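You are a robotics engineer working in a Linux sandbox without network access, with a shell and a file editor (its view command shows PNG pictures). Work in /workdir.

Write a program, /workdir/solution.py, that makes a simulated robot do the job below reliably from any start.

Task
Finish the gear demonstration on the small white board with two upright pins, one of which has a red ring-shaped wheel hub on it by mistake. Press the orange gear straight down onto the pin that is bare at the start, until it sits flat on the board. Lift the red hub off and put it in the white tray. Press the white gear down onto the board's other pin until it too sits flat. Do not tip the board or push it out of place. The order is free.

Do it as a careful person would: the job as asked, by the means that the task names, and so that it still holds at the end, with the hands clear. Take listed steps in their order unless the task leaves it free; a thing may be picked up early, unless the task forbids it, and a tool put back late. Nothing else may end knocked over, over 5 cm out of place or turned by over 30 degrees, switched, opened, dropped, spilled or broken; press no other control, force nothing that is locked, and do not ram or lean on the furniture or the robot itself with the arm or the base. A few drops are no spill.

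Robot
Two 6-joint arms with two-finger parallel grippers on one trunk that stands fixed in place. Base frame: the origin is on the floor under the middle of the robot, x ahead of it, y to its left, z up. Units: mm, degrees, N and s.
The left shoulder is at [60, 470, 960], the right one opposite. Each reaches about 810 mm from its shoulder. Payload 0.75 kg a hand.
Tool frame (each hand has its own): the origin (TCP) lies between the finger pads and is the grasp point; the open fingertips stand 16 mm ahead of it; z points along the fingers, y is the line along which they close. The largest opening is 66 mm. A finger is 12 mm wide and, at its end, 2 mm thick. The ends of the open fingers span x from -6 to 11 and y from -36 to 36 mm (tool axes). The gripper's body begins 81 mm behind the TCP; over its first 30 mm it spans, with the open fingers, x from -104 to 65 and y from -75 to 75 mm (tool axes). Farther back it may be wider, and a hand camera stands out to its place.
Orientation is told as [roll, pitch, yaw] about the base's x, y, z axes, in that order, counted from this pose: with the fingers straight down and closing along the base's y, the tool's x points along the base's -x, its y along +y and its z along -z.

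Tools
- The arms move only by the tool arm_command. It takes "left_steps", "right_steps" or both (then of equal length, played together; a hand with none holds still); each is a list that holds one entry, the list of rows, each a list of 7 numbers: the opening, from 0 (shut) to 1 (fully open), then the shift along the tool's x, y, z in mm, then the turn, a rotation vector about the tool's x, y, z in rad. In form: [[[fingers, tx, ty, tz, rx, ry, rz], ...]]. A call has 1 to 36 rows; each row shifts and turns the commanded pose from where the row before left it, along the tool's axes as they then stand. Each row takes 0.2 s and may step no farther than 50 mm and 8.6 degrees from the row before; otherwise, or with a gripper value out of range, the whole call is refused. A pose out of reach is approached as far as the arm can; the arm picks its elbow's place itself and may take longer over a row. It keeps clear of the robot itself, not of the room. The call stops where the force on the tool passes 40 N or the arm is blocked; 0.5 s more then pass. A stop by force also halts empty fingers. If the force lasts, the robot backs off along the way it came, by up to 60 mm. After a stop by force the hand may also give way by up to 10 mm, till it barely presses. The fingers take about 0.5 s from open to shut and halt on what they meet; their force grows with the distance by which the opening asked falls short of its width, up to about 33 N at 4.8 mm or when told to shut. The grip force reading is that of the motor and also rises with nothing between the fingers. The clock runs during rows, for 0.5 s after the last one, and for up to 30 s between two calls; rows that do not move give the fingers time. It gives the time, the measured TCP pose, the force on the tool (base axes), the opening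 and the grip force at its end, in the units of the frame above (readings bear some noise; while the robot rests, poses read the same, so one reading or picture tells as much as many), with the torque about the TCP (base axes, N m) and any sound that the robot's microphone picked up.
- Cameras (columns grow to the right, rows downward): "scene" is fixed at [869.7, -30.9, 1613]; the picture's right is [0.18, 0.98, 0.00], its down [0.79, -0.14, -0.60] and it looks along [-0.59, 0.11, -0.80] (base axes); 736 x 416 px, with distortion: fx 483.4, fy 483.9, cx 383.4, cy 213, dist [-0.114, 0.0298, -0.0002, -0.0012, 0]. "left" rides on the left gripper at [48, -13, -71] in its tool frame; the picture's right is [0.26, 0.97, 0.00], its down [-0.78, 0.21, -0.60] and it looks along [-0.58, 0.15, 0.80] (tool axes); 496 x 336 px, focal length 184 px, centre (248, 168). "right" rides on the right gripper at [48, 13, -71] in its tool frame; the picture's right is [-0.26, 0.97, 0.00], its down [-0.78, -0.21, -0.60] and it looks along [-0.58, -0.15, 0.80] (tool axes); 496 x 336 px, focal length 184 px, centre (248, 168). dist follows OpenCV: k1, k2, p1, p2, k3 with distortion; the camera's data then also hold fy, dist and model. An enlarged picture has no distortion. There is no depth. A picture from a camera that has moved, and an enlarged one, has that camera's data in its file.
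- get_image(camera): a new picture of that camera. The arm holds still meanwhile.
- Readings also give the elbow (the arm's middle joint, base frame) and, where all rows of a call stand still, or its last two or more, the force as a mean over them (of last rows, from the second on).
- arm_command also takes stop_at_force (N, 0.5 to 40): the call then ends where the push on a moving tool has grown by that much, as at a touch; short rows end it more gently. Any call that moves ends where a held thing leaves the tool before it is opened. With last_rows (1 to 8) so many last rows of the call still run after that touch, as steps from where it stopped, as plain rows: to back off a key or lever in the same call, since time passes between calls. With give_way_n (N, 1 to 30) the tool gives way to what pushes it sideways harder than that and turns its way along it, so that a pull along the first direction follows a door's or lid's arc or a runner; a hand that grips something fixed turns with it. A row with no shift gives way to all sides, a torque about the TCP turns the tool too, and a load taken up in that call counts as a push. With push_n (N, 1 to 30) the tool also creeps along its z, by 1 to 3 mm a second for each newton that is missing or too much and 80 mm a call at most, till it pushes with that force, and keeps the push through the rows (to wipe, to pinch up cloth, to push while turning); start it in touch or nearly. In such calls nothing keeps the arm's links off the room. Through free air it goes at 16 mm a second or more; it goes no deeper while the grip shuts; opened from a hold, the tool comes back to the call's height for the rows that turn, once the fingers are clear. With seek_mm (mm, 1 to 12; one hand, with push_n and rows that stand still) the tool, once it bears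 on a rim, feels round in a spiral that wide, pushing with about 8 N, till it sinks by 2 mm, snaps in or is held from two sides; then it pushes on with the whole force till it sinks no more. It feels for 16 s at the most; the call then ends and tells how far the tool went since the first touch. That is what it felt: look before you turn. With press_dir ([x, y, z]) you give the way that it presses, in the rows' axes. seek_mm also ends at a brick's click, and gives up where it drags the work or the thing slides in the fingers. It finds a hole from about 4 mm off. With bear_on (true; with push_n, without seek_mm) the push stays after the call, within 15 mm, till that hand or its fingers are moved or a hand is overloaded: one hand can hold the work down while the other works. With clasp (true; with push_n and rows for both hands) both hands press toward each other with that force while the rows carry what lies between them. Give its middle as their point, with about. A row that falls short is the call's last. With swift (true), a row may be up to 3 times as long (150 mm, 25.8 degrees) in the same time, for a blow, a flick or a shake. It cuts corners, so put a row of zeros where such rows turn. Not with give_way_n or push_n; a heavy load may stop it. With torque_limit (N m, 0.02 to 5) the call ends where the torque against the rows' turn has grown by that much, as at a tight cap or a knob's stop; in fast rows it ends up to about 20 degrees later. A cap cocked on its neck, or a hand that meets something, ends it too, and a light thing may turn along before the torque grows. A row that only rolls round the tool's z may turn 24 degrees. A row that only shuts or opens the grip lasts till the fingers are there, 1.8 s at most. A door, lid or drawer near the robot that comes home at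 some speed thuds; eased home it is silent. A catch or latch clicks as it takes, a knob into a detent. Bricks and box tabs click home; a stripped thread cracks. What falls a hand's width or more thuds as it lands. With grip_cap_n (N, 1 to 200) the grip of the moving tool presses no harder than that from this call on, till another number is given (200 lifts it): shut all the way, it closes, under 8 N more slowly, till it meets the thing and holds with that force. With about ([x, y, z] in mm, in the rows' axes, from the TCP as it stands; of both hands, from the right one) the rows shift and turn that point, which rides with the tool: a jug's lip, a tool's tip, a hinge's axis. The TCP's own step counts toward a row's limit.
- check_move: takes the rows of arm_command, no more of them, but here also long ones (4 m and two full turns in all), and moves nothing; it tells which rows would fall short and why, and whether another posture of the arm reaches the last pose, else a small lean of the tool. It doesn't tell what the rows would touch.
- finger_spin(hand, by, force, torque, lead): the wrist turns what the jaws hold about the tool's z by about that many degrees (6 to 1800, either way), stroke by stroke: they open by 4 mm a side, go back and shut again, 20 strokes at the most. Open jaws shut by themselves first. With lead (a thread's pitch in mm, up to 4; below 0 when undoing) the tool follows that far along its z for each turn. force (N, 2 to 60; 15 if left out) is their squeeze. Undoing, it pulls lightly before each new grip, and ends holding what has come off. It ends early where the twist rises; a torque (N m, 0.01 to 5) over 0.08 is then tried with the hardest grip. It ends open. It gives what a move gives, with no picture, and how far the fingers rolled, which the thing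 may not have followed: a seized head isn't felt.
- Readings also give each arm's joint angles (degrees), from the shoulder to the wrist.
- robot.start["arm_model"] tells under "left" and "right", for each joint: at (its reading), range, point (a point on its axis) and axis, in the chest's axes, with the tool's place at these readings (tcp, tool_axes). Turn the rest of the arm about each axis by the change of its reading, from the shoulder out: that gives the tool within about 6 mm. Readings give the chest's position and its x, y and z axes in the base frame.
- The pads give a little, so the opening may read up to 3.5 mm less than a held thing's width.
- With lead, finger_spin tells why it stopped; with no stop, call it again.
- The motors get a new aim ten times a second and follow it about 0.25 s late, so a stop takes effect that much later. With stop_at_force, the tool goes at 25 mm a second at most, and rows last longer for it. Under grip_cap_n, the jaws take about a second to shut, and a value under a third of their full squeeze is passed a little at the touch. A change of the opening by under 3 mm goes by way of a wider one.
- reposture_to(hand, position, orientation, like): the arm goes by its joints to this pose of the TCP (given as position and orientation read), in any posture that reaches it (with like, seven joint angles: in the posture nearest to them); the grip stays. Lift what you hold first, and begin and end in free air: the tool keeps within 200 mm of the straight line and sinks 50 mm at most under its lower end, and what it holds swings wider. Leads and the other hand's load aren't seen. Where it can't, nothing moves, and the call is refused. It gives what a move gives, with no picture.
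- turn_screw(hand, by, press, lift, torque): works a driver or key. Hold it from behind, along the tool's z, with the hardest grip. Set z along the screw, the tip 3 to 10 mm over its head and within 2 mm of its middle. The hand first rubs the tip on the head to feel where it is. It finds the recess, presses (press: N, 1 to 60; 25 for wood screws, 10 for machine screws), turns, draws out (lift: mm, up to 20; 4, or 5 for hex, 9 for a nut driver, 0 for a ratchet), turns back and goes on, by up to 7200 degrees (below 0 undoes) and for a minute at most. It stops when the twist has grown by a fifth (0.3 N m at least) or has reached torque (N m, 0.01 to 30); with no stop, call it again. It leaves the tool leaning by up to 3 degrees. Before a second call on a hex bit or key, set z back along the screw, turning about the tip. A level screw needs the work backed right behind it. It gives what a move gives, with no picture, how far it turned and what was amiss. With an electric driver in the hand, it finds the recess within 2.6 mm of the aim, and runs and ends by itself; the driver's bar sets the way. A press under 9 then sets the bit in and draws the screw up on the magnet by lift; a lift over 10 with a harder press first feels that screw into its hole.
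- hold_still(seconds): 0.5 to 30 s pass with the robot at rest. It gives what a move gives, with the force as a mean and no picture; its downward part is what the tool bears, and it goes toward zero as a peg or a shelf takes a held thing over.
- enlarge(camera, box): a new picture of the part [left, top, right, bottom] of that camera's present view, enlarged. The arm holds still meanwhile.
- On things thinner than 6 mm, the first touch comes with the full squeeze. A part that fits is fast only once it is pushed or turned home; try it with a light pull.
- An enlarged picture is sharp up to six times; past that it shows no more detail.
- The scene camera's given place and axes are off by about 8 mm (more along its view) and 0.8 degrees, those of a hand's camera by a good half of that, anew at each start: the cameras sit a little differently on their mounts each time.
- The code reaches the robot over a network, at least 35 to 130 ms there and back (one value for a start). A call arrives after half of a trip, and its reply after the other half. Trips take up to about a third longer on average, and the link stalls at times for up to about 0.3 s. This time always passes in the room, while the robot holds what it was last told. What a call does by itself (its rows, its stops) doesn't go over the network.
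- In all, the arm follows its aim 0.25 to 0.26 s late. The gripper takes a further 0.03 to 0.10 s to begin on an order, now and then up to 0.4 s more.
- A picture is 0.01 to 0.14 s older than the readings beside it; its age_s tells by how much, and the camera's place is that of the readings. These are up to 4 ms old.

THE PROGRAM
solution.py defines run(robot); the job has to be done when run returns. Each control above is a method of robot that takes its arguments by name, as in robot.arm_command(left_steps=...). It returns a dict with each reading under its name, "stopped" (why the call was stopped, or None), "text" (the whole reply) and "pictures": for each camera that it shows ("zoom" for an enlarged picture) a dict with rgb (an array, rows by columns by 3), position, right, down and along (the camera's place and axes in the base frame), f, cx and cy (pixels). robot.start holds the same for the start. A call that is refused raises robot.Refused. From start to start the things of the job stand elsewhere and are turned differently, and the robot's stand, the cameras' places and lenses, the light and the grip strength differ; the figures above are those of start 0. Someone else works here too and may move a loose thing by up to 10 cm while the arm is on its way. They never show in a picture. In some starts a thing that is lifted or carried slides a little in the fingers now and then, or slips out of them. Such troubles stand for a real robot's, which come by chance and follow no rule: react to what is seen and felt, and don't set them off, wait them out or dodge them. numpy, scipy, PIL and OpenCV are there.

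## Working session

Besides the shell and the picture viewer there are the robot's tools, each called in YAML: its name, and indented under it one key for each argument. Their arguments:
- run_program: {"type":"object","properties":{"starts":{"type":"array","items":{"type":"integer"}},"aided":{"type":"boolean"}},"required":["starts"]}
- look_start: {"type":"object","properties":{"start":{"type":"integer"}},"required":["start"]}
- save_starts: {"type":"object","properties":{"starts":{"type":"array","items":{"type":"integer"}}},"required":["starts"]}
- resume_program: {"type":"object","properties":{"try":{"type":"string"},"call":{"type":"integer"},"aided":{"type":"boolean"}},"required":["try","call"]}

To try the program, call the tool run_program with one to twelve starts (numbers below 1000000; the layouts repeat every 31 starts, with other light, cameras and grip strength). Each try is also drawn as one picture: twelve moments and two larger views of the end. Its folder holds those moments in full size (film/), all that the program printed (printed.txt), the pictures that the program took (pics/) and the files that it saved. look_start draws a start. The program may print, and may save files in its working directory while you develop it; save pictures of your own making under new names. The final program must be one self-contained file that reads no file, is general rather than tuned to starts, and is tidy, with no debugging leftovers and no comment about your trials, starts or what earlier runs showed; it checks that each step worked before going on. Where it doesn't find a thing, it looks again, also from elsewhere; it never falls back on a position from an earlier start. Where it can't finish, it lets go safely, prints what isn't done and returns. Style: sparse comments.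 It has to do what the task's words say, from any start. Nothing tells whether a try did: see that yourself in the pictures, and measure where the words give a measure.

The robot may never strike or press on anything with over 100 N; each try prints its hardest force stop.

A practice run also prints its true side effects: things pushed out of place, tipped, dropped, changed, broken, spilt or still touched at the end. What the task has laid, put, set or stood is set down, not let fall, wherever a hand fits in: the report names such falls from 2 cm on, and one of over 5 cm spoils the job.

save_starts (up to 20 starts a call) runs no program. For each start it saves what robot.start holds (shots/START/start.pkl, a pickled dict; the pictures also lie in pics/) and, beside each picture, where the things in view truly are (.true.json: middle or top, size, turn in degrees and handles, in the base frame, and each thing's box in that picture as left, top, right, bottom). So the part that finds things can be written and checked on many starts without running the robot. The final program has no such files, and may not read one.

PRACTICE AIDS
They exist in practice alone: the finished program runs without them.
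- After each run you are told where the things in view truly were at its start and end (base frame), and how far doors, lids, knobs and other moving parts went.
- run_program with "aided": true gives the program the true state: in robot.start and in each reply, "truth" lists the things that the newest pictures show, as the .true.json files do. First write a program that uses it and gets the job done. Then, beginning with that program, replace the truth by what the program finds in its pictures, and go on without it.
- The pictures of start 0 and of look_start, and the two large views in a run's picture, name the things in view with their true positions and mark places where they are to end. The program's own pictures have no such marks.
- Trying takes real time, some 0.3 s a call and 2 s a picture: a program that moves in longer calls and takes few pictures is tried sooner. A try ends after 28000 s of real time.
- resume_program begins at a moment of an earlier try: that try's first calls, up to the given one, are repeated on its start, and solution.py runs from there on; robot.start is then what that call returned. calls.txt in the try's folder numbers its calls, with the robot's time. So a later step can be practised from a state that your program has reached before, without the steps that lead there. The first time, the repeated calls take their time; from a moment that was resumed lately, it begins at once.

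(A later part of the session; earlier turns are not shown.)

```bash
cd /workdir && sed -n 1,330p src/d_job.py
```

```text
# ---------------------------------------------------------------- the job

GEAR_PIN = {"orange": PIN_X[0], "white": PIN_X[1]}
DISCS = {"orange": (GEAR_TIP, GEAR_HEIGHT), "white": (GEAR_TIP, GEAR_HEIGHT), "hub": (HUB_RADIUS, HUB_HEIGHT)}
BOXES = {"board": (BOARD_HALF, BOARD_HEIGHT), "tray": (TRAY_HALF, TRAY_HEIGHT)}
FLOORS = {"board": BOARD_HEIGHT, "tray": TRAY_FLOOR}
BODY = {"orange": GEAR_ROOT, "white": GEAR_ROOT, "hub": HUB_RADIUS}
PAD, TOE = np.array([3.5, 0.0, 14.0]), np.array([11.0, 0.0, 17.2])
BITE = 7.2
CARRY_Z = TABLE_Z + PIN_TOP + 13
LEANS, EASY_LEAN = range(10, 50, 5), 35
PARKINGS = (0, 25, -20)
WORK_MIDDLE, WORK_HALF = (480, 0), (270, 560)
ATTEMPTS = 9


def grasp_pose(part, azimuth, lean, height=GEAR_HEIGHT):
    """The tool pose with the pads astride a disc and the fingertips just clear of what it lies on."""
    R = attitude(azimuth, lean)
    t = -R @ PAD
    t[2] = height - BITE - (R @ TOE)[2]
    return Pose(part.t, rotation_onto(UP, part.R[:, 2])) @ Pose(t, R)


def at_height(pose, z):
    return Pose.flat(*pose.t[:2], z, pose.yaw)


class Job:
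    def __init__(self, robot):
        self.robot = robot
        self.hands = [Hand(robot, "left"), Hand(robot, "right")]
        self.parts = {}
        self.table, self.scene_error = None, np.zeros(3)
        self.riding = {}
        self.bad_spots = []
        self.done = set()

    # ------------------------------------------------------------ where things are

    def note(self, name, pose):
        self.parts[name] = pose
        self.riding.pop(name, None)
        if name == "board":
            self.parts.update({rider: pose @ place for rider, place in self.riding.items()})
        elif name in DISCS:
            place = self.parts["board"].inverse() @ pose
            if all(abs(place.t[:2]) < BOARD_HALF) and place.t[2] > BOARD_HEIGHT / 2:
                self.riding[name] = place

    def goal(self, name):
        if name == "hub":
            return self.parts["tray"] @ Pose(TRAY_FLOOR * UP)
        return self.parts["board"] @ Pose((GEAR_PIN[name], 0, BOARD_HEIGHT))

    def covers(self, hand, name):
        """The discs that may hide a part from a hand's camera."""
        poses = {other: hand.load if other == hand.holding else self.parts[other]
                 for other in DISCS if other != name and (other == hand.holding or other in self.riding)}
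        covers = [(pose, DISCS[other][0] + 1, DISCS[other][1]) for other, pose in poses.items()]
        return covers + [(pose, BOSS_RADIUS, BOSS_HEIGHT) for other, pose in poses.items() if other != "hub"]

    def clearance(self, points, name, flare=0.0):
        """Distance of points at a part's underside from all other things, less a flare with their height."""
        room = np.full(len(points), 1000.0)
        for other, pose in self.parts.items():
            local = pose.inverse() @ points
            size, height = DISCS.get(other) or BOXES[other]
            if other in DISCS:
                distance = np.hypot(local[:, 0], local[:, 1]) - size
            else:
                distance = np.linalg.norm(np.maximum(abs(local[:, :2]) - size, 0), axis=1)
                if other == "tray":
                    distance += np.maximum((size - abs(local[:, :2])).min(1) - 7, 0)
            above = height - local[:, 2]
            if other != name:
                room = np.where(above > 2, np.minimum(room, distance - flare * above), room)
        return room

    def scene_plan(self):
        view = View(self.robot.get_image(camera="scene")["pictures"]["scene"])
        view.camera = view.camera.shifted(self.scene_error)
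        return Plan(view, WORK_MIDDLE, WORK_HALF, TABLE_Z + 10)

    def overview(self, names):
        """Rough places from the scene camera; returns the names still to be seen."""
        plan = self.scene_plan()
        for index, name in enumerate(names):
            if not self.spot(plan, name):
                return names[index:]
        return []

    def box_under(self, point, margin=0.0):
        return [box for box in BOXES if box in self.parts
                and all(abs(self.parts[box].inverse() @ (*point[:2], TABLE_Z))[:2] < np.add(BOXES[box][0], margin))]

    def spot(self, plan, name):
        """Take the likeliest place of a part in a plan as its rough pose."""
        known = self.parts.get(name)
        near = (known or self.parts["board"]).t if self.parts else plan.candidates("hub")[0][1:3]
        best, least = None, 0.5 if name in BOXES else 0.6
        for score, x, y, yaw in plan.candidates(name):
            distance = gap((x, y), near)
            score -= 0.3 * ramp(distance, 250, 450) if self.parts else distance > BOARD_HALF[0]
            mistaken = name not in ("orange", "hub") and set(self.box_under((x, y), 10)) - {name}
            if score > least and not mistaken:
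                best, least = Pose.flat(x, y, TABLE_Z, yaw), score
        if best is None:
            return False
        if name in BOXES:
            ahead = known.yaw if known else heading(np.subtract(near[:2], best.t[:2]))
            best = at_height(best.spun(180 * (abs(wrap(best.yaw - ahead)) > 90)), TABLE_Z)
        else:
            best = at_height(best, TABLE_Z + sum(FLOORS[box] for box in self.box_under(best.t)[:1]))
        self.note(name, best)
        return True

    def survey(self):
        missing = ["board", "tray", *DISCS]
        for outward in PARKINGS:
            for hand in self.hands:
                self.park(hand, outward)
            missing = self.overview(missing)
            if not missing:
                break
        else:
            raise Failure(f"could not find the {missing[0]}")
        footprints = [self.parts[name] @ corners(BOXES[name][0], 0) for name in BOXES]
        footprints += [ring(self.parts[name], BODY[name]) for name in DISCS]
        self.table = cv2.convexHull(np.vstack(footprints)[:, :2].astype(np.float32))

    def align_scene(self, hand):
        """Correct the scene camera's places by a close look at the board."""
        rough = self.parts["board"].t
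        self.locate(hand, "board")
        if gap(rough, self.parts["board"].t) < 50:
            self.scene_error = (self.parts["board"].t - rough) * [1, 1, 0]
            self.table += self.scene_error[:2].astype(np.float32)
            for name in {"tray", *DISCS} - set(self.riding):
                self.parts[name] = self.parts[name].shifted(self.scene_error)

    def extent(self, name):
        """Points around a part, for framing it."""
        if name in DISCS:
            return ring(self.parts[name], DISCS[name][0] + 13)
        half, height = BOXES[name]
        return self.parts[name] @ np.vstack([corners(np.add(half, 15), z) for z in (0, height)])

    def see(self, hand, name, view=None, astray=False):
        """Measure a part that lies about where it is expected."""
        known = self.parts[name]
        view = view or hand.zoom(self.extent(name))
        view.camera = hand.tool @ hand.mount
        doubt = (3.0, 2.0) if hand.levelled else (10.0, 4.0)
        fit = match(view, name, known, self.covers(hand, name), doubt, astray)
        if fit.quality < LIKELY or fit.spread > (5.0 if name == "tray" else 1.0) or not has_colour(view, name, fit.pose):
            return False
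        pose = fit.pose
        flat = pose.tilt < 3 and abs(pose.t[2] - known.t[2]) < 4 and known.tilt < 0.01
        if name == "tray":
            pose = at_height(pose, TABLE_Z)
        elif flat or name == "board" or not hand.levelled:
            pose = hand.relevel(pose, known)
        self.note(name, pose)
        return True

    def see_load(self, hand, view=None):
        """Measure how the held part sits in the fingers."""
        name = hand.holding
        if hand.width > 2 * BODY[name] - 12:
            view = view or hand.zoom(ring(hand.load, DISCS[name][0] + 12))
            fit = match(view, name, hand.load, astray=True)
            if fit.quality > LIKELY and np.linalg.norm(hand.tool.inverse() @ fit.pose.t - PAD) < 25:
                hand.held = hand.tool.inverse() @ fit.pose
                return
        raise Failure(f"lost hold of the {name}")

    def hover(self, hand, name, aside=(0, 0)):
        """Go to where the camera sees a part between the fingers."""
        point = self.parts[name].t + [*aside, 0]
        azimuth = hand.azimuth(point)
        if hand.holding:
            lean = np.degrees(np.arccos(-hand.tool.R[2, 2]))
            pose = grasp_pose(Pose((*point[:2], CARRY_Z + 4)), azimuth, lean)
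        else:
            pose = grasp_pose(Pose((*point[:2], max(point[2], TABLE_Z + BOARD_HEIGHT))), azimuth,
                              min(self.lean(hand, point), EASY_LEAN))
            pose = pose.shifted(-pose.R[:, 2] * (50 if name in DISCS and not any(aside) else 105))
        self.travel(hand, hand.pulled_in(pose, EASY_REACH + 8))

    def search(self, hand, name, aside=(0, 0)):
        """Look for a part with the hand camera, at and around its last known place."""
        self.hover(hand, name, aside)
        if not hand.calibrated and not hand.levelled:
            hand.calibrate()
        if not any(aside) and self.see(hand, name):
            return True
        for _ in range(2):
            height = TABLE_Z + {**DISCS, **BOXES}[name][1]
            if not self.spot(Plan(hand.snapshot(), self.parts[name].t, (165, 165), height, self.covers(hand, name)), name):
                return False
            self.hover(hand, name)
            if self.see(hand, name, astray=name in DISCS):
                return True
        return False

    def locate(self, hand, name):
        """Find a part: where it was, else anywhere in the scene camera's view, else from around its place."""
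        last = self.parts[name]
        if self.search(hand, name):
            return
        for outward in PARKINGS:
            for other in self.hands:
                if not other.holding:
                    self.park(other, outward)
            if not self.overview([name]) and self.search(hand, name):
                return
        for aside in ((70, 70), (70, -70), (-70, 70), (-70, -70)):
            self.note(name, last)
            if self.search(hand, name, aside):
                return
        self.note(name, last)
        raise Failure(f"could not find the {name}")

    # ------------------------------------------------------------ moving about

    def travel(self, hand, pose):
        """Rise clear of everything, then go to a pose."""
        tool = hand.tool
        lift = CARRY_Z - (hand.load.t[2] if hand.holding else (tool @ TOE)[2])
        raised = hand.pulled_in(tool.shifted(lift * UP), LONGEST_REACH)
        stops = [raised] if lift > 4 and gap(tool.t, pose.t) > 6 else []
        hand.parked = None
        hand.move(*stops, pose, pace=20 if hand.holding else 30)

    def park(self, hand, outward=0):
        azimuth = (outward - 15) * np.sign(hand.shoulder[1])
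        point = hand.shoulder + 270 * turn("z", azimuth)[:, 0]
        pose = Pose((*point[:2], TABLE_Z + 190), attitude(azimuth, 5))
        if hand.parked != outward:
            if hand.tool.t[2] < TABLE_Z + 100:
                self.travel(hand, hand.pulled_in(hand.tool.shifted(40 * UP - 60 * hand.tool.R[:, 2]), EASY_REACH))
            hand.move(pose, pace=40)
        hand.parked = outward

    def lean(self, hand, *points):
        """The least lean of the fingers with which a hand reaches all the points."""
        for lean in LEANS:
            poses = [grasp_pose(Pose((*point[:2], CARRY_Z)), hand.azimuth(point), lean) for point in points]
            if max(map(hand.stretch, poses)) < EASY_REACH + max(lean - EASY_LEAN, 0):
                return lean
        return np.inf

    def roomiest(self, hand, name, poses, opening):
        """Of several tool poses at a part, one in reach that leaves room around the fingers."""
        def merit(pose):
            fingers = pose @ [[x, s * (opening / 2 + 3), TOE[2]] for x in (-4, TOE[0]) for s in (-1, 1)]
            fingers[:, 2] = (pose @ TOE)[2] + BITE - DISCS[name][1]
            stretch = hand.stretch(pose.shifted((CARRY_Z - fingers[0, 2]) * UP))
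            aside = abs(wrap(heading(-pose.R[:, 0]) - hand.azimuth(pose.t)))
            return (min(self.clearance(fingers, name, 0.55).min(), 3) - 0.05 * aside
                    - 10 * max(stretch - EASY_REACH - 10, 0))
        return max(poses, key=merit)

    def free_spot(self, name, hands):
        """A clear place on the table that the hands reach."""
        (left, low), (right, high) = self.table[:, 0].min(0), self.table[:, 0].max(0)
        points = np.array([(x, y, TABLE_Z) for x in np.arange(left, right, 10) for y in np.arange(low, high, 10)
                           if cv2.pointPolygonTest(self.table, (float(x), float(y)), True) > 8
                           and all(gap((x, y), spot) > 50 for spot in self.bad_spots)])
        farthest = np.max([np.linalg.norm(points[:, :2] - hand.shoulder[:2], axis=1) for hand in hands], axis=0)
        merit = np.minimum(self.clearance(points, name), 62) - 0.02 * farthest - 0.5 * np.maximum(farthest - 645, 0)
        return Pose(points[merit.argmax()])

    # ------------------------------------------------------------ handling

    def pick(self, hand, name, lean):
        opening = 2 * BODY[name] + 12
        hand.opening = opening
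        radial = hand.azimuth(self.parts[name].t)
        grasp = self.roomiest(hand, name, [grasp_pose(self.parts[name], radial + aside, lean, DISCS[name][1])
                                           for aside in range(-90, 91, 5)], opening)
        azimuth = heading(-grasp.R[:, 0])
        for _ in range(4):
            hand.settle(grasp.shifted(14 * UP))
            if not self.see(hand, name):
                raise Failure(f"the {name} is not where it was")
            grasp = grasp_pose(self.parts[name], azimuth, lean, DISCS[name][1])
            if gap(grasp.t, hand.tool.t) < 2 and np.linalg.norm(to_rotvec(grasp.R.T @ hand.tool.R)) < 0.025:
                break
        else:
            raise Failure(f"could not line up with the {name}")
        hand.lower(hand.tool.t[2] - grasp.t[2], 4)
        if hand.tool.t[2] - grasp.t[2] > 0.7:
            hand.lower(min(hand.tool.t[2] - grasp.t[2], 3))
        if hand.tool.t[2] - grasp.t[2] > 2.5:
            raise Failure(f"the fingers met something beside the {name}")
        hand.holding, hand.held = name, hand.tool.inverse() @ self.parts[name]
        hand.grip(0, 5)
        if abs(hand.width + 1.5 - 2 * BODY[name]) > 4:
            raise Failure(f"the grip on the {name} is wrong")
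        self.riding.pop(name, None)
        hand.move(hand.tool.shifted((CARRY_Z - hand.load.t[2]) * UP), pace=8)
        self.see_load(hand)

    def poses_over(self, hand, name, place, yaws):
        """The best tool pose that lays the held part at a place, turned to one of the yaws."""
        poses = [Pose(place.t, turn("z", yaw)) @ hand.held.inverse() for yaw in yaws]
        return self.roomiest(hand, name, poses, 2 * BODY[name] + 7)

    def release(self, hand):
        name, load = hand.holding, hand.load
        hand.grip(2 * BODY[name] + 7)
        hand.holding = None
        hand.move(hand.tool.shifted(22 * UP), pace=6)
        hand.opening = FULL_OPENING
        return load

    def set_down(self, hand, place):
        """Lower the held part onto a level surface and let go once that bears it."""
        name = hand.holding
        yaw = (self.poses_over(hand, name, place, range(0, 360, 5)) @ hand.held).yaw
        self.travel(hand, Pose.flat(*place.t[:2], CARRY_Z, yaw) @ hand.held.inverse())
        self.see_load(hand)
        hand.move(Pose.flat(*place.t[:2], place.t[2] + 6, yaw) @ hand.held.inverse(), pace=6, free=False)
        for _ in range(5):
            before = hand.tool.t[2]
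            depth = np.clip(hand.load.t[2] - place.t[2] + 1, 3, 7)
```

```bash
cd /workdir && sed -n 331,700p src/d_job.py; cat dev/hooks.py
```

```text
            hand.lower(depth)
            if before - hand.tool.t[2] < 1.2:
                break
        if abs(hand.load.t[2] - place.t[2]) > (10 if place.t[2] > TABLE_Z else 6):
            self.bad_spots.append(place.t)
            raise Failure(f"no level place for the {name}")
        self.note(name, at_height(self.release(hand), place.t[2]))

    def see_over(self, hand, box):
        """Measure the held part and the board or tray under it in one picture."""
        view = hand.zoom(np.vstack([self.extent(box), ring(hand.load, GEAR_TIP + 5)]))
        self.see_load(hand, view)
        for gear in self.mounted():
            # A gear is surer to find than the plain edges of the board, so it leads the search.
            if box == "board" and self.see(hand, gear, view):
                self.parts[box] = self.parts[box].shifted((self.parts[gear].t - self.goal(gear).t) * [1, 1, 0])
                self.note(gear, self.parts[gear])
        return self.see(hand, box, view)

    def mounted(self):
        return [gear for gear in GEAR_PIN if gear in self.done]

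    def mounting_yaws(self, hand):
        """Yaws of the held gear on the board at which its teeth mesh and an end of the board stays in view."""
        yaws = np.arange(0, 360, 5)
        for gear in self.mounted():
            yaws = self.parts["board"].yaw - self.parts[gear].yaw + (np.arange(TEETH) + 0.5) * 360 / TEETH
        outward = heading([GEAR_PIN[hand.holding], 0])
        ahead = heading(-hand.held.inverse().R[:, 0])
        return [yaw for yaw in yaws if abs(wrap(yaw + ahead - outward)) > 30]

    def thread(self, hand, yaw):
        """Steer the held gear over its pin and lower it; tells whether the pin went in."""
        name, pin_top = hand.holding, TABLE_Z + PIN_TOP
        nudges = [0.0, 0.8, -0.8]  # along the line of sight, where the camera is least sure

        def over_pin(z):
            gear = self.goal(name) @ Pose.flat(0, 0, z - TABLE_Z - BOARD_HEIGHT, yaw)
            return (gear @ hand.held.inverse()).shifted(nudges[0] * hand.tool.R[:, 0] * [1, 1, 0])

        self.travel(hand, over_pin(CARRY_Z))
        for look in range(18):
            before = self.goal(name).t - hand.rise * UP
            if not self.see_over(hand, "board"):
                break
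            jump = np.linalg.norm(self.goal(name).t - hand.rise * UP - before)
            miss = (over_pin(pin_top) @ hand.held.t - hand.load.t)[:2]
            height = hand.load.t[2] - pin_top
            if np.hypot(*miss) < min(0.6 + 0.04 * look, 0.9) and hand.load.tilt < 1.2 and height < 5.5 and jump < 2.5:
                hand.lower(max(height, -3) + 5, aside=miss)
                if hand.load.t[2] < pin_top - 2.2:
                    return True
                del nudges[0]
            if hand.load.t[2] < pin_top + 1.2:
                hand.move(hand.tool.shifted((pin_top + 5 - hand.load.t[2]) * UP), pace=4, free=False)
            if not nudges:
                break
            if jump > 12:
                self.travel(hand, over_pin(CARRY_Z))
            else:
                hand.settle(over_pin(pin_top + (6 if height > 9 else 3.2)))
        return False

    def mount(self, hand):
        """Line the held gear's bore up with its pin and press it down onto the board."""
        name, tried = hand.holding, []
        for _ in range(5):
            board = self.parts["board"]
            yaws = [board.yaw + yaw for yaw in self.mounting_yaws(hand)
                    if all(abs(wrap(yaw - other)) > 20 for other in tried[-2:])]
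            yaw = (self.poses_over(hand, name, self.goal(name), yaws) @ hand.held).yaw - board.yaw
            if self.thread(hand, yaw):
                break
            self.locate(hand, "board")
            if gap(board.t, self.parts["board"].t) < 15:
                tried.append(yaw)
        else:
            raise Failure(f"the {name} gear did not find its pin")
        seat = self.goal(name).t
        hand.lower(hand.load.t[2] - seat[2] + 1.5, aside=(seat - hand.load.t)[:2])
        for _ in range(2):
            if hand.load.t[2] - seat[2] > 0.7:
                hand.lower(2)
        self.note(name, at_height(self.release(hand), seat[2]))

    def put_in_tray(self, hand):
        self.travel(hand, self.poses_over(hand, "hub", self.goal("hub"), range(0, 360, 5))
                    .shifted((CARRY_Z - TABLE_Z) * UP))
        if not self.see_over(hand, "tray"):
            self.locate(hand, "tray")
        self.set_down(hand, self.goal("hub"))

    def in_place(self, name):
        place = self.goal(name).inverse() @ self.parts[name]
        if name == "hub":
            return all(abs(place.t[:2]) < np.subtract(TRAY_HALF, HUB_RADIUS)) and place.t[2] < 3 and place.tilt < 5
        return gap(place.t, (0, 0)) < 3 and place.t[2] < 1.5 and place.tilt < 2.5

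    def check(self, hand, name):
        """Look whether a part is where it belongs."""
        box = "tray" if name == "hub" else "board"
        self.hover(hand, box)
        view = hand.zoom(self.extent(box))
        if not (self.see(hand, box, view) and self.see(hand, name, view)):
            self.locate(hand, box)
            self.locate(hand, name)
        return self.in_place(name)

    def choose(self, name):
        """The hand for a part, its lean, and whether it takes the part all the way to its goal."""
        source, goal = self.parts[name].t, self.goal(name).t
        leans = [self.lean(hand, source, goal) for hand in self.hands]
        needed = min(self.lean(hand, goal) for hand in self.hands)
        direct = min(leans) <= max(needed, EASY_LEAN)
        if not direct:
            leans = [self.lean(hand, source, self.free_spot(name, self.hands).t) for hand in self.hands]
        if min(leans) == np.inf:
            return min(self.hands, key=lambda hand: gap(hand.shoulder, source)), np.inf, False
        return self.hands[int(np.argmin(leans))], min(leans), direct

    def let_go(self, hand):
        """After a mishap: put down what is still held and get clear."""
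        name = hand.holding
        if name and hand.width > 2 * BODY[name] - 12 and hand.load.t[2] > self.parts[name].t[2] + 5:
            for _ in range(3):
                with suppress(Failure):
                    self.set_down(hand, self.free_spot(name, [hand]))
                    break
        if hand.holding:
            self.note(name, at_height(hand.load, TABLE_Z))
            hand.holding = None
        with suppress(Failure):
            hand.grip(FULL_OPENING)
        with suppress(Failure):
            lift = max(CARRY_Z - (hand.tool @ TOE)[2], 0)
            hand.move(hand.pulled_in(hand.tool.shifted(lift * UP), LONGEST_REACH), pace=10)

    def attempt(self, hand, name):
        """Take a part to its goal, or to where the other hand reaches it; tells whether it is in place."""
        for other in self.hands:
            if other is not hand:
                self.park(other)
        if not any(other.levelled for other in self.hands):
            self.align_scene(hand)
        self.locate(hand, name)
        near = gap(self.parts[name].t, self.goal(name).t) < (TRAY_HALF[0] if name == "hub" else BODY[name])
        if near and self.check(hand, name):
            return True
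        chosen, lean, direct = self.choose(name)
        if lean == np.inf:
            raise Failure(f"the {name} or its place is out of reach")
        if chosen is not hand:
            return False
        self.pick(hand, name, lean)
        if not direct:
            self.set_down(hand, self.free_spot(name, self.hands))
            return False
        if name == "hub":
            self.put_in_tray(hand)
        else:
            self.mount(hand)
        return self.check(hand, name)

    def bring(self, name):
        trouble = f"the {name} does not stay in place"
        for _ in range(ATTEMPTS):
            hand = self.choose(name)[0]
            try:
                if self.attempt(hand, name):
                    self.note(name, at_height(self.parts[name], self.goal(name).t[2]))
                    self.done.add(name)
                    return
            except Failure as failure:
                trouble = failure
                self.let_go(hand)
        raise Failure(trouble)

    def review(self):
        """With the hands clear, strike off what the scene camera shows away from its place."""
        for hand in self.hands:
            self.park(hand)
        plan = self.scene_plan()
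        for name, box in (("orange", "board"), ("hub", "tray")):
            part, under = plan.candidates(name)[0], plan.candidates(box)[0]
            if min(part[0], under[0]) > 0.7 and gap(part[1:3], under[1:3]) > max(BOXES[box][0]) - 15:
                self.done.discard(name)


def run(robot):
    job = Job(robot)
    steps = {"orange": "the orange gear is not on its pin", "hub": "the red hub is not in the tray",
             "white": "the white gear is not on its pin"}
    try:
        job.survey()
        for again in (False, True):
            if again:
                job.review()
            for name in steps:
                if name not in job.done:
                    job.bring(name)
    except (Failure, robot.Refused) as failure:
        print("Gave up:", failure)
    for hand in job.hands:
        with suppress(Failure, robot.Refused):
            if hand.holding:
                job.let_go(hand)
            job.park(hand)
    missing = [text for name, text in steps.items() if name not in job.done]
    print("Not done: " + "; ".join(missing) if missing else "Done: both gears sit on their pins, the hub is in the tray.")


# ================= dev hooks
import pickle, os, time as _time, traceback
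np.set_printoptions(precision=2, suppress=True, linewidth=200)
LOG = []
_n = [0]
_T = [0.0]
_out = []
def say(*a):
    _out.append(f'{_T[0]:6.1f} ' + ' '.join(map(str, a)))
def P(pose):
    return f"{np.round(pose.t,2)} yaw {pose.yaw:.1f} tilt {pose.tilt:.2f}"
def dump(view, shape, pose, tag, covers=()):
    img = cv2.resize(np.clip(view.rgb, 0, 255).astype(np.uint8)[..., ::-1], None, fx=2, fy=2)
    for sh, po in zip(shape, pose) if isinstance(shape, list) else [(shape, pose)]:
        for u in view.outline(sh, po, covers)[1]:
            cv2.circle(img, tuple(int(round((c + .5) * 2 * 4 - 2)) for c in u), 5, (0, 160, 0), -1, cv2.LINE_AA, 2)
    _n[0] += 1
    cv2.putText(img, f'{_n[0]} {tag}', (5, 34), 0, 1.2, (255, 0, 255), 2)
    cv2.imwrite(f'fit{_n[0]:03d}.jpg', img, [cv2.IMWRITE_JPEG_QUALITY, 80])
_match = match
def match(view, name, guess, covers=(), doubt=(3.0, 2.0), astray=False):
    t = _time.process_time()
    f = _match(view, name, guess, covers, doubt, astray)
    t = _time.process_time() - t
    dump(view, KINDS[name][0], f.pose, f'{name} {f.quality:.2f}', covers)
    MATCHES.append(dict(n=_n[0], view=getattr(view, 'index', None), name=name, guess=(guess.t, guess.R), covers=[(c[0].t, c[0].R, c[1], c[2]) for c in covers], doubt=doubt, astray=astray, fit=(f.pose.t, f.pose.R), q=f.quality))
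    say(f'  #{_n[0]} {name} q {f.quality:.2f} s {f.spread:.2f}', P(f.pose), 'd', np.round(f.pose.t - guess.t, 1), f'{t:.1f}s')
    return f
MATCHES = []
_take = Arm.take
def take(self, reply):
    _T[0] = reply['time']; _take(self, reply)
Arm.take = take
_send = Arm.send
def send(self, commands):
    try:
        _send(self, commands)
    finally:
        say(f'     {self.side[0]} n{len(commands)} tool', np.round(self.tool.t, 1), 'cmd-read', np.round(self.command.t - self.read.t, 1), 'F', self.force, 'w', self.width)
Arm.send = send
LAGS = []
_follow = Arm.follow
def follow(self, path, free=True):
    _follow(self, path, free)
    if free: LAGS.append((self.side, self.joints.copy(), self.solve(self.command, self.joints) - self.joints, self.play.copy(), path[-1] - self.joints))
Arm.follow = follow
def _wrapmove(n):
    f = getattr(Arm, n)
    def g(self, *t, **o):
        f(self, *t, **o)
        _out[-1] += f' {n} err {np.round(self.tool.t - t[-1].t, 2)} {np.round(np.degrees(to_rotvec(self.tool.R @ t[-1].R.T)), 1)}'
    setattr(Arm, n, g)
_wrapmove('move'); _wrapmove('settle')
_view = Hand.view
def view(self, picture):
    v = _view(self, picture)
    v.index = len(LOG)
    LOG.append(dict(pic=picture, cam=(v.camera.t, v.camera.R), tool=(self.tool.t, self.tool.R), side=self.side, width=self.width))
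    return v
Hand.view = view
def _fmt(x):
    return x.side if isinstance(x, Arm) else P(x) if isinstance(x, Pose) else x if isinstance(x, (str, int, float, list, bool)) else ''
def _trace(cls, n, after=None):
    f = getattr(cls, n)
    def g(self, *a, **k):
        if not after: say(n.upper(), *[_fmt(x) for x in a])
        try:
            r = f(self, *a, **k)
        except Failure as e:
            say('!! FAIL in', n, e); raise
        if after: say(*after(self, r, *a))
        return r
    setattr(cls, n, g)
for _x in 'bring locate pick set_down mount put_in_tray let_go release check overview thread review search'.split(): _trace(Job, _x)
_trace(Hand, 'calibrate', lambda s, r: ('calibrate', s.side, s.calibrated, s.mount.t - s.given_mount.t))
_trace(Job, 'spot', lambda s, r, plan, name: ('  spot', name, r, P(s.parts[name]) if r else '', np.round([c[0] for c in plan.candidates(name)], 2)))
_trace(Job, 'see_over', lambda s, r, h, box: ('  OVER', box, r, 'load-goal', (s.goal(h.holding).inverse() @ h.load).t, f'tilt {h.load.tilt:.2f} held', h.held.t, f'rise {h.rise:.1f}', np.degrees(to_rotvec(h.level))))
_trace(Job, 'in_place', lambda s, r, name: ('  in_place', name, r, P(s.goal(name).inverse() @ s.parts[name])))
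def save_log():
    pickle.dump(dict(views=LOG, matches=MATCHES, lags=LAGS), open('log.pkl', 'wb'))
    open('trace.txt', 'w').write('\n'.join(_out) + '\n')
_last = {}
def truth(reply):
    T = reply.get('truth') or []
    T = T.get('things', []) if isinstance(T, dict) else T
    for t in T:
        if t['name'] in ('gear board', 'sorting tray', 'wheel hub', 'bored gear'):
            k = t['name']; v = (*t['centre'], t['yaw'], t.get('tilt'))
            if k == 'bored gear':
                if v not in _last.setdefault(k, [])[-2:]: _last[k].append(v); say('       TRUE gear', v)
            elif _last.get(k) != v:
                _last[k] = v; say('       TRUE', k, v)
class Spy:
    def __init__(self, r): self.r = r; truth(r.start)
    def __getattr__(self, n):
        f = getattr(self.r, n)
        if n not in ('arm_command', 'get_image', 'enlarge'): return f
        def g(**k):
            reply = f(**k); truth(reply)
            for w in ('thud', 'click', 'slip', 'left the', 'sound'):
                if w in reply.get('text', ''): say('!! TEXT', reply['text'][-300:].replace('\n', ' | ')); break
            return reply
        return g
_run = run
def run(robot):
    robot = Spy(robot)
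    try:
        _run(robot)
    except Exception:
        say(traceback.format_exc()); print(traceback.format_exc()[-600:])
    finally:
        save_log()
        print(*[l for l in _out if '!!' in l][:6], sep='\n')
```

```bash
cd /workdir && for f in rep off data t_re t_bias sheet; do echo "--- $f"; cat dev/$f.py; done; ls runs | tail -30
```

```text
--- rep
import sys,glob,re
for run in sorted(glob.glob('/workdir/runs/'+sys.argv[1]),key=lambda r:int(r.split('start')[1])):
    L=open(run+'/trace.txt').read().split('\n')
    print('==',run[14:],L[-2][:7],'pics',sum('#' in l for l in L))
    phase='';pend=[];out=[];n=0;low=[];slow=0
    for l in L:
        m=re.match(r' *([\d.]+) ([A-Z_]{3,}) ?(.*)',l)
        if m and m[2] in('PICK','MOUNT','SET_DOWN','RELEASE','CHECK','LET_GO','BRING'):
            if n: out.append(f'{phase}:{n}looks'); n=0
            phase=m[2]+'@'+m[1]
            if m[2] in('PICK',): out.append('['+m[3].replace('left','L').replace('right','R')+']')
            if m[2]=='LET_GO': out.append(phase)
        if 'OVER' in l and 'OVERV' not in l: n+=1
        if 'OVER' in l and 'False' in l: out.append('OVERFALSE@'+l.split()[0])
        if 'TRUE gear board' in l: out.append(phase.split('@')[0][:4]+l.split('board')[1].replace('.0','').replace(' ','').replace('913,','')+'@'+l.split()[0])
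        if '!!' in l or 'Error' in l: out.append(l.strip()[:120])
        if ' spot ' in l and float(l.split()[0])>8: out.append('spot@'+l.split()[0]+l.split()[2])
        m=re.search(r'#(\d+) (\w+) q ([\d.]+).* ([\d.]+)s$',l)
        if m:
            slow+=float(m[4])
            if float(m[3])<0.76: low.append(f'#{m[1]}{m[2][0]}{m[3]}')
    print('  ',' '.join(out)); print('   low',' '.join(low[:25]),f'cpu {slow:.0f}')
--- off
import glob,pickle,sys,os,time
for f in sorted(glob.glob('/workdir/src/*.py')): exec(compile(open(f).read(),f,'exec'))
raw_match=match
exec(open('/workdir/dev/hooks.py').read())
def log(run): return pickle.load(open(glob.glob(f'/workdir/runs/{run}')[0]+'/log.pkl','rb'))
def vw(L,i): e=L['views'][i]; return View(e['pic'],Pose(*e['cam']))
def args(L,m): return vw(L,m['view']),m['name'],Pose(*m['guess']),[(Pose(c[0],c[1]),c[2],c[3]) for c in m['covers']],m['doubt'],m['astray']
os.makedirs('/workdir/out/f',exist_ok=True); os.chdir('/workdir/out/f')
for f in glob.glob('*.jpg'): os.remove(f)
--- data
exec(open('/workdir/dev/off.py').read())
import re
def looks(run):
    """(name, log, matches of the look, true miss), and the orange check matches"""
    d=glob.glob('/workdir/runs/'+run)[0]; L=open(d+'/trace.txt').read().split('\n'); G=log(run); M={m['n']:m for m in G['matches']}
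    gear=None; out=[]; chk=None; inchk=False
    for i,l in enumerate(L):
        if ' PICK' in l: name=l.split()[3]
        if ' CHECK' in l: inchk='orange' in l
        if 'TRUE gear board' in l: board=eval(l.split('board')[1])
        elif 'TRUE gear' in l:
            g=eval(l.split('gear')[1])
            if g[2]>925: gear=g
        elif '#' in l:
            n=int(re.search(r'#(\d+)',l)[1])
            if inchk and M[n]['name']=='orange': chk=(M[n-1],M[n]); inchk=False
        if 'OVER board' in l and gear:
            for x in L[i+1:i+5]:
                if 'TRUE gear board' in x and x.split()[0]==l.split()[0]: board=eval(x.split('board')[1])
            m=np.array(re.search(r'load-goal \[(.*?)\]',l)[1].split(),float)
            if m[2]>15:
                px={'orange':-30,'white':28}[name]; a=np.radians(board[3])
                t=np.array([gear[0]-board[0]-px*np.cos(a),gear[1]-board[1]-px*np.sin(a),gear[2]-4.5-908])
                out.append((name,[x for x in G['matches'] if x['view']==M[n]['view']],t,px))
            gear=None
    return G,out,chk
RUNS=['016_start1','016_start12','016_start13','016_start17','016_start22','016_start30','017_start35']
def err(v,board,held,t,px):
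    goal=board@Pose((px,0,8)); e=(goal.inverse()@held).t-t; r=(goal.t-v.camera.t)[:2]; r/=np.linalg.norm(r)
    return [e[:2]@r,r[0]*e[1]-r[1]*e[0],e[2]]
--- t_re
exec(open('/workdir/dev/off.py').read())
import collections
Q=collections.defaultdict(list)
for run in sys.argv[2:]:
    G=log(run)
    for m in G['matches']:
        if m['name'] not in sys.argv[1].split(',') or m['q']<0.5: continue
        f=raw_match(*args(G,m)); d=np.linalg.norm(f.pose.t-m['fit'][0]); Q[m['name']].append((m['q'],f.quality))
        if f.quality<0.76 or d>2.5: print(run,m['n'],m['name'],f"{m['q']:.2f}->{f.quality:.2f}",f.pose.t-m['fit'][0])
for k,q in Q.items(): print(k,len(q),np.mean(q,0),np.percentile(q,5,axis=0))
--- t_bias
import re,glob,pickle,sys,numpy as np
np.set_printoptions(precision=2,suppress=True,linewidth=200)
ALL={'orange':[],'white':[]}
for run in sorted(sum((glob.glob('/workdir/runs/'+a) for a in sys.argv[1:]),[])):
    L=open(run+'/trace.txt').read().split('\n'); G=pickle.load(open(run+'/log.pkl','rb')); M={m['n']:m for m in G['matches']}
    gear=None; D={'orange':[],'white':[]}; board=None
    for i,l in enumerate(L):
        if ' PICK' in l: name=l.split()[3]
        if 'TRUE gear board' in l: board=eval(l.split('board')[1])
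        elif 'TRUE gear' in l:
            g=eval(l.split('gear')[1])
            if g[2]>925: gear=g
        elif '#' in l: n=int(re.search(r'#(\d+)',l)[1])
        if 'OVER board True' in l and gear:
            for x in L[i+1:i+5]:
                if 'TRUE gear board' in x and x.split()[0]==l.split()[0]: board=eval(x.split('board')[1])
            m=np.array(re.search(r'load-goal \[(.*?)\]',l)[1].split(),float)
            if m[2]>15:
                px={'orange':-30,'white':28}[name]; a=np.radians(board[3])
                t=np.array([gear[0]-board[0]-px*np.cos(a),gear[1]-board[1]-px*np.sin(a),gear[2]-4.5-908])
                cam=G['views'][M[n]['view']]['cam'][0]; r=np.array(M[n]['fit'][0])+[px,0,0]-cam; r=r[:2]/np.linalg.norm(r[:2])
                e=m-t; D[name].append([e[:2]@r,r[0]*e[1]-r[1]*e[0],e[2]])
            gear=None
    print(run[14:],*[f'{k} n{len(v)} {np.mean(v,0)} sd {np.std(v,0)}' for k,v in D.items() if v])
    for k in D:
        if D[k]: ALL[k].append(np.mean(D[k],0))
for k in ALL: print(k,np.mean(ALL[k],0),np.std(ALL[k],0))
--- sheet
import sys,cv2,numpy as np
cols=int(sys.argv[1]); w=int(sys.argv[2]); I=[cv2.imread(f) for f in sys.argv[3:]]
I=[cv2.resize(i,(w,int(w*336/496)),interpolation=cv2.INTER_AREA) for i in I]
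while len(I)%cols: I.append(np.zeros_like(I[0]))
cv2.imwrite('out/a.png',np.vstack([np.hstack(I[k:k+cols]) for k in range(0,len(I),cols)]))
003_start0
004_start0
005_start0
006_start0
007_start0
008_start0
009_start0
010_start0
010_start1
010_start2
010_start3
012_start3
016_start1
016_start12
016_start13
016_start17
016_start22
016_start30
017_start35
018_start100
018_start101
018_start102
018_start103
018_start104
018_start107
018_start108
018_start109
```

```bash
cd /workdir && python dev/rep.py '018_start10[01]' | cut -c1-220 | head -120
```

```text
== 018_start100  146.2  pics 41
   (480,67,0,0)@0.0 [L orange 25] MOUNT@32.9:3looks [L hub 20] spot@78.8hub [R hub 10] PICK@81.4:1looks [L white 20] OVERFALSE@125.8 MOUN(480,66,0,0)@135.4 MOUNT@122.6:3looks RELE(478,64,-1,0)@137.4 RELE(478,64,0,0)@138.
   low #1b0.70 #17h0.09 #22t0.74 cpu 18
== 018_start101  154.7  pics 53
   (530,133,0,0)@0.0 [L orange 15] MOUN(529,133,0,0)@52.9 MOUN(529,132,0,0)@54.7 MOUNT@28.8:8looks [L hub 20] [R hub 25] PICK@92.5:1looks [L white 20] OVERFALSE@135.4 MOUNT@133.2:3looks RELE(529,131,0,0)@146.3
   low  cpu 4
```

```bash
cd /workdir && sed -n '/MOUNT/,$p' runs/018_start100/trace.txt | awk '$1>120' | cut -c1-230 | head -70
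```

```text
 120.8      l n5 tool [367.5 228.8 921. ] cmd-read [ 2.5 -2.8  5.6] F [-4.4  3.7  5.2] w 48.1
 120.8        TRUE gear (367.0, 231.0, 943.0, -26.0, 0)
 122.6      l n6 tool [366.8 229.  959.5] cmd-read [ 3.7 -5.  22.9] F [  1.5  -0.6 -10.9] w 48.1 move err [-0.7  0.2 -0.9] [ 0.1  0.1 -0. ]
 122.6   #29 white q 0.99 s 0.12 [369.06 227.87 938.12] yaw 7.4 tilt 0.14 d [-0.5 -0.7  0.2] 0.0s
 122.6 MOUNT left
 122.6 THREAD left 13.961279505489586
 122.6        TRUE gear (508.0, 71.0, 941.0, -15.0, 1)
 125.8      l n12 tool [506.7  67.5 959.2] cmd-read [ 2.3 -3.7 15.3] F [-18.9  19.5  -6.4] w 48.1 move err [-0.94  0.45 -1.05] [-0.2  0.3 -0. ]
 125.8        TRUE gear (449.0, 66.0, 912.0, 57.0, 0)
 125.8   #30 white q 0.89 s 0.33 [509.17  66.74 937.7 ] yaw 19.0 tilt 0.18 d [ 0.  0. -0.] 0.0s
 125.8   #31 orange q 0.99 s 0.32 [451.55  56.86 907.83] yaw 23.7 tilt 0.19 d [-1.4 -3.8 -0.2] 0.4s
 125.8   #32 board q 1.00 s 29.79 [481.18  59.74 900.98] yaw 3.7 tilt 0.60 d [-0.8 -4.2  1. ] 0.7s
 125.8   OVER board False load-goal [-0.62  0.41 29.7 ] tilt 0.18 held [ 5.13  0.36 20.77] rise 0.6 [0.78 0.39 0.25]
 125.8 LOCATE left board
 125.8 SEARCH left board
 125.8        TRUE gear (480.0, 67.0, 947.0, -33.0, 1)
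 128.5      l n4 tool [479.2  64.  963.3] cmd-read [ 1.  -1.4 36.3] F [ 20.  -18.9   2.7] w 48.1 move err [-1.68 -0.94 -1.4 ] [ 0.2  0.4 -0.3]
 128.5   #33 board q 0.86 s 0.08 [480.58  62.84 899.95] yaw 3.8 tilt 0.43 d [-1.4 -1.1 -0. ] 0.1s
 128.5 THREAD left -8.538720494510427
 128.5        TRUE gear (508.0, 70.0, 944.0, -39.0, 0)
 130.1      l n3 tool [506.7  67.  960.4] cmd-read [ 4.  -2.6 16.1] F [-19.7  17.2  -6.4] w 48.1 move err [0.14 1.22 0.07] [-0.  -0.   0.1]
 130.1        TRUE gear (449.0, 66.0, 912.0, 57.0, 0)
 130.1   #34 white q 0.89 s 0.20 [508.91  65.48 939.17] yaw -4.7 tilt 0.02 d [-0.1  0.1  0. ] 0.1s
 130.1   #35 orange q 0.91 s 0.28 [450.31  57.25 907.35] yaw 23.7 tilt 0.65 d [-1.  -2.5 -0.6] 0.0s
 130.1   #36 board q 0.85 s 0.17 [480.68  60.15 901.08] yaw 3.3 tilt 1.01 d [0.1 1.4 1.1] 0.1s
 130.1   OVER board True load-goal [ 0.07  3.93 31.4 ] tilt 1.62 held [ 5.2   0.35 20.72] rise 0.8 [ 0.99 -1.3   0.17]
 130.1        TRUE gear (508.0, 66.0, 936.0, -40.0, 1)
 133.1      l n10 tool [507.   62.9 952. ] cmd-read [ 1.2 -3.8 11.4] F [-1.8  1.8  3.7] w 48.1 settle err [-0.86  0.3  -1.24] [0.2 0.  0. ]
 133.1   #37 white q 0.92 s 0.19 [508.86  61.48 930.84] yaw -5.3 tilt 0.27 d [-0.1  0.1  0.1] 0.0s
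 133.1   #38 orange q 0.90 s 0.25 [450.77  56.56 906.5 ] yaw 23.9 tilt 0.86 d [-0.8 -1.2 -1.5] 0.0s
 133.1   #39 board q 0.82 s 0.14 [480.34  59.83 900.53] yaw 3.9 tilt 0.44 d [0.3 1.3 0.5] 0.1s
 133.1   OVER board True load-goal [ 0.1   0.01 23.15] tilt 0.62 held [ 5.28  0.34 20.62] rise 1.1 [ 1.37 -1.01  0.04]
 133.1        TRUE gear (507.0, 66.0, 925.0, -40.0, 2)
 135.4      l n6 tool [506.6  63.2 942.1] cmd-read [ 1.5 -4.1 11.5] F [ 3.5 -2.7  5.7] w 48.1
 135.4        TRUE gear (450.0, 65.0, 912.0, 57.0, 0)
 135.4        TRUE gear (509.0, 65.0, 913.0, -39.0, 1)
 135.4        TRUE gear board (480.0, 66.0, 913.0, 0.0, 0)
 137.4      l n7 tool [507.8  61.4 929.7] cmd-read [ 0.9 -2.7  9.4] F [ 7.2 -6.3 10.5] w 48.1
 137.4 RELEASE left
 137.4        TRUE gear (449.0, 64.0, 912.0, 57.0, 0)
 137.4        TRUE gear (507.0, 63.0, 912.0, -40.0, 0)
 137.4        TRUE gear board (478.0, 64.0, 913.0, -1.0, 0)
 138.9      l n4 tool [508.1  61.8 927.4] cmd-read [ 0.6 -3.1 11.7] F [10.5 -8.9 10.6] w 57.1
 138.9        TRUE gear (507.0, 63.0, 912.0, -39.0, 0)
 138.9        TRUE gear board (478.0, 64.0, 913.0, 0.0, 0)
 140.5      l n5 tool [508.1  61.  950. ] cmd-read [ 1.5 -3.1 44.3] F [-0.3  0.  -9.1] w 57.1 move err [ 0.  -0.8  0.6] [ 0.   0.1 -0.1]
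 140.5 CHECK left white
 140.5        TRUE gear (449.0, 64.0, 912.0, 57.0, 0)
 142.4      l n6 tool [ 462.4   80.3 1030.8] cmd-read [-3.2 -0.4 38.8] F [ 5.8 -3.6 -5.6] w 66.0 move err [1.38 1.58 0.15] [-0.  -0.1  0.2]
 142.4   #40 board q 0.82 s 0.07 [484.86  60.81 901.64] yaw 5.0 tilt 1.70 d [4.2 1.2 1.6] 0.9s
 142.4   #41 white q 0.95 s 0.34 [509.73  63.29 908.1 ] yaw -4.0 tilt 0.63 d [0.1 1.1 0.1] 0.1s
 142.4   in_place white True [1.66 0.6  0.  ] yaw -9.0 tilt 0.00
 142.4 REVIEW
 146.2      l n10 tool [ 321.6  399.4 1090.8] cmd-read [-3.9  1.3  9.5] F [11.7 -4.7  4.9] w 66.0 move err [ 0.7  -0.72  0.78] [ 0.3 -0.1 -0.2]
```

```bash
cd /workdir && python dev/sheet.py 3 620 $(ls runs/018_start100/fit0{30,31,32,33,34,35,36,37,38}.jpg)
```

```text
(no output)
```

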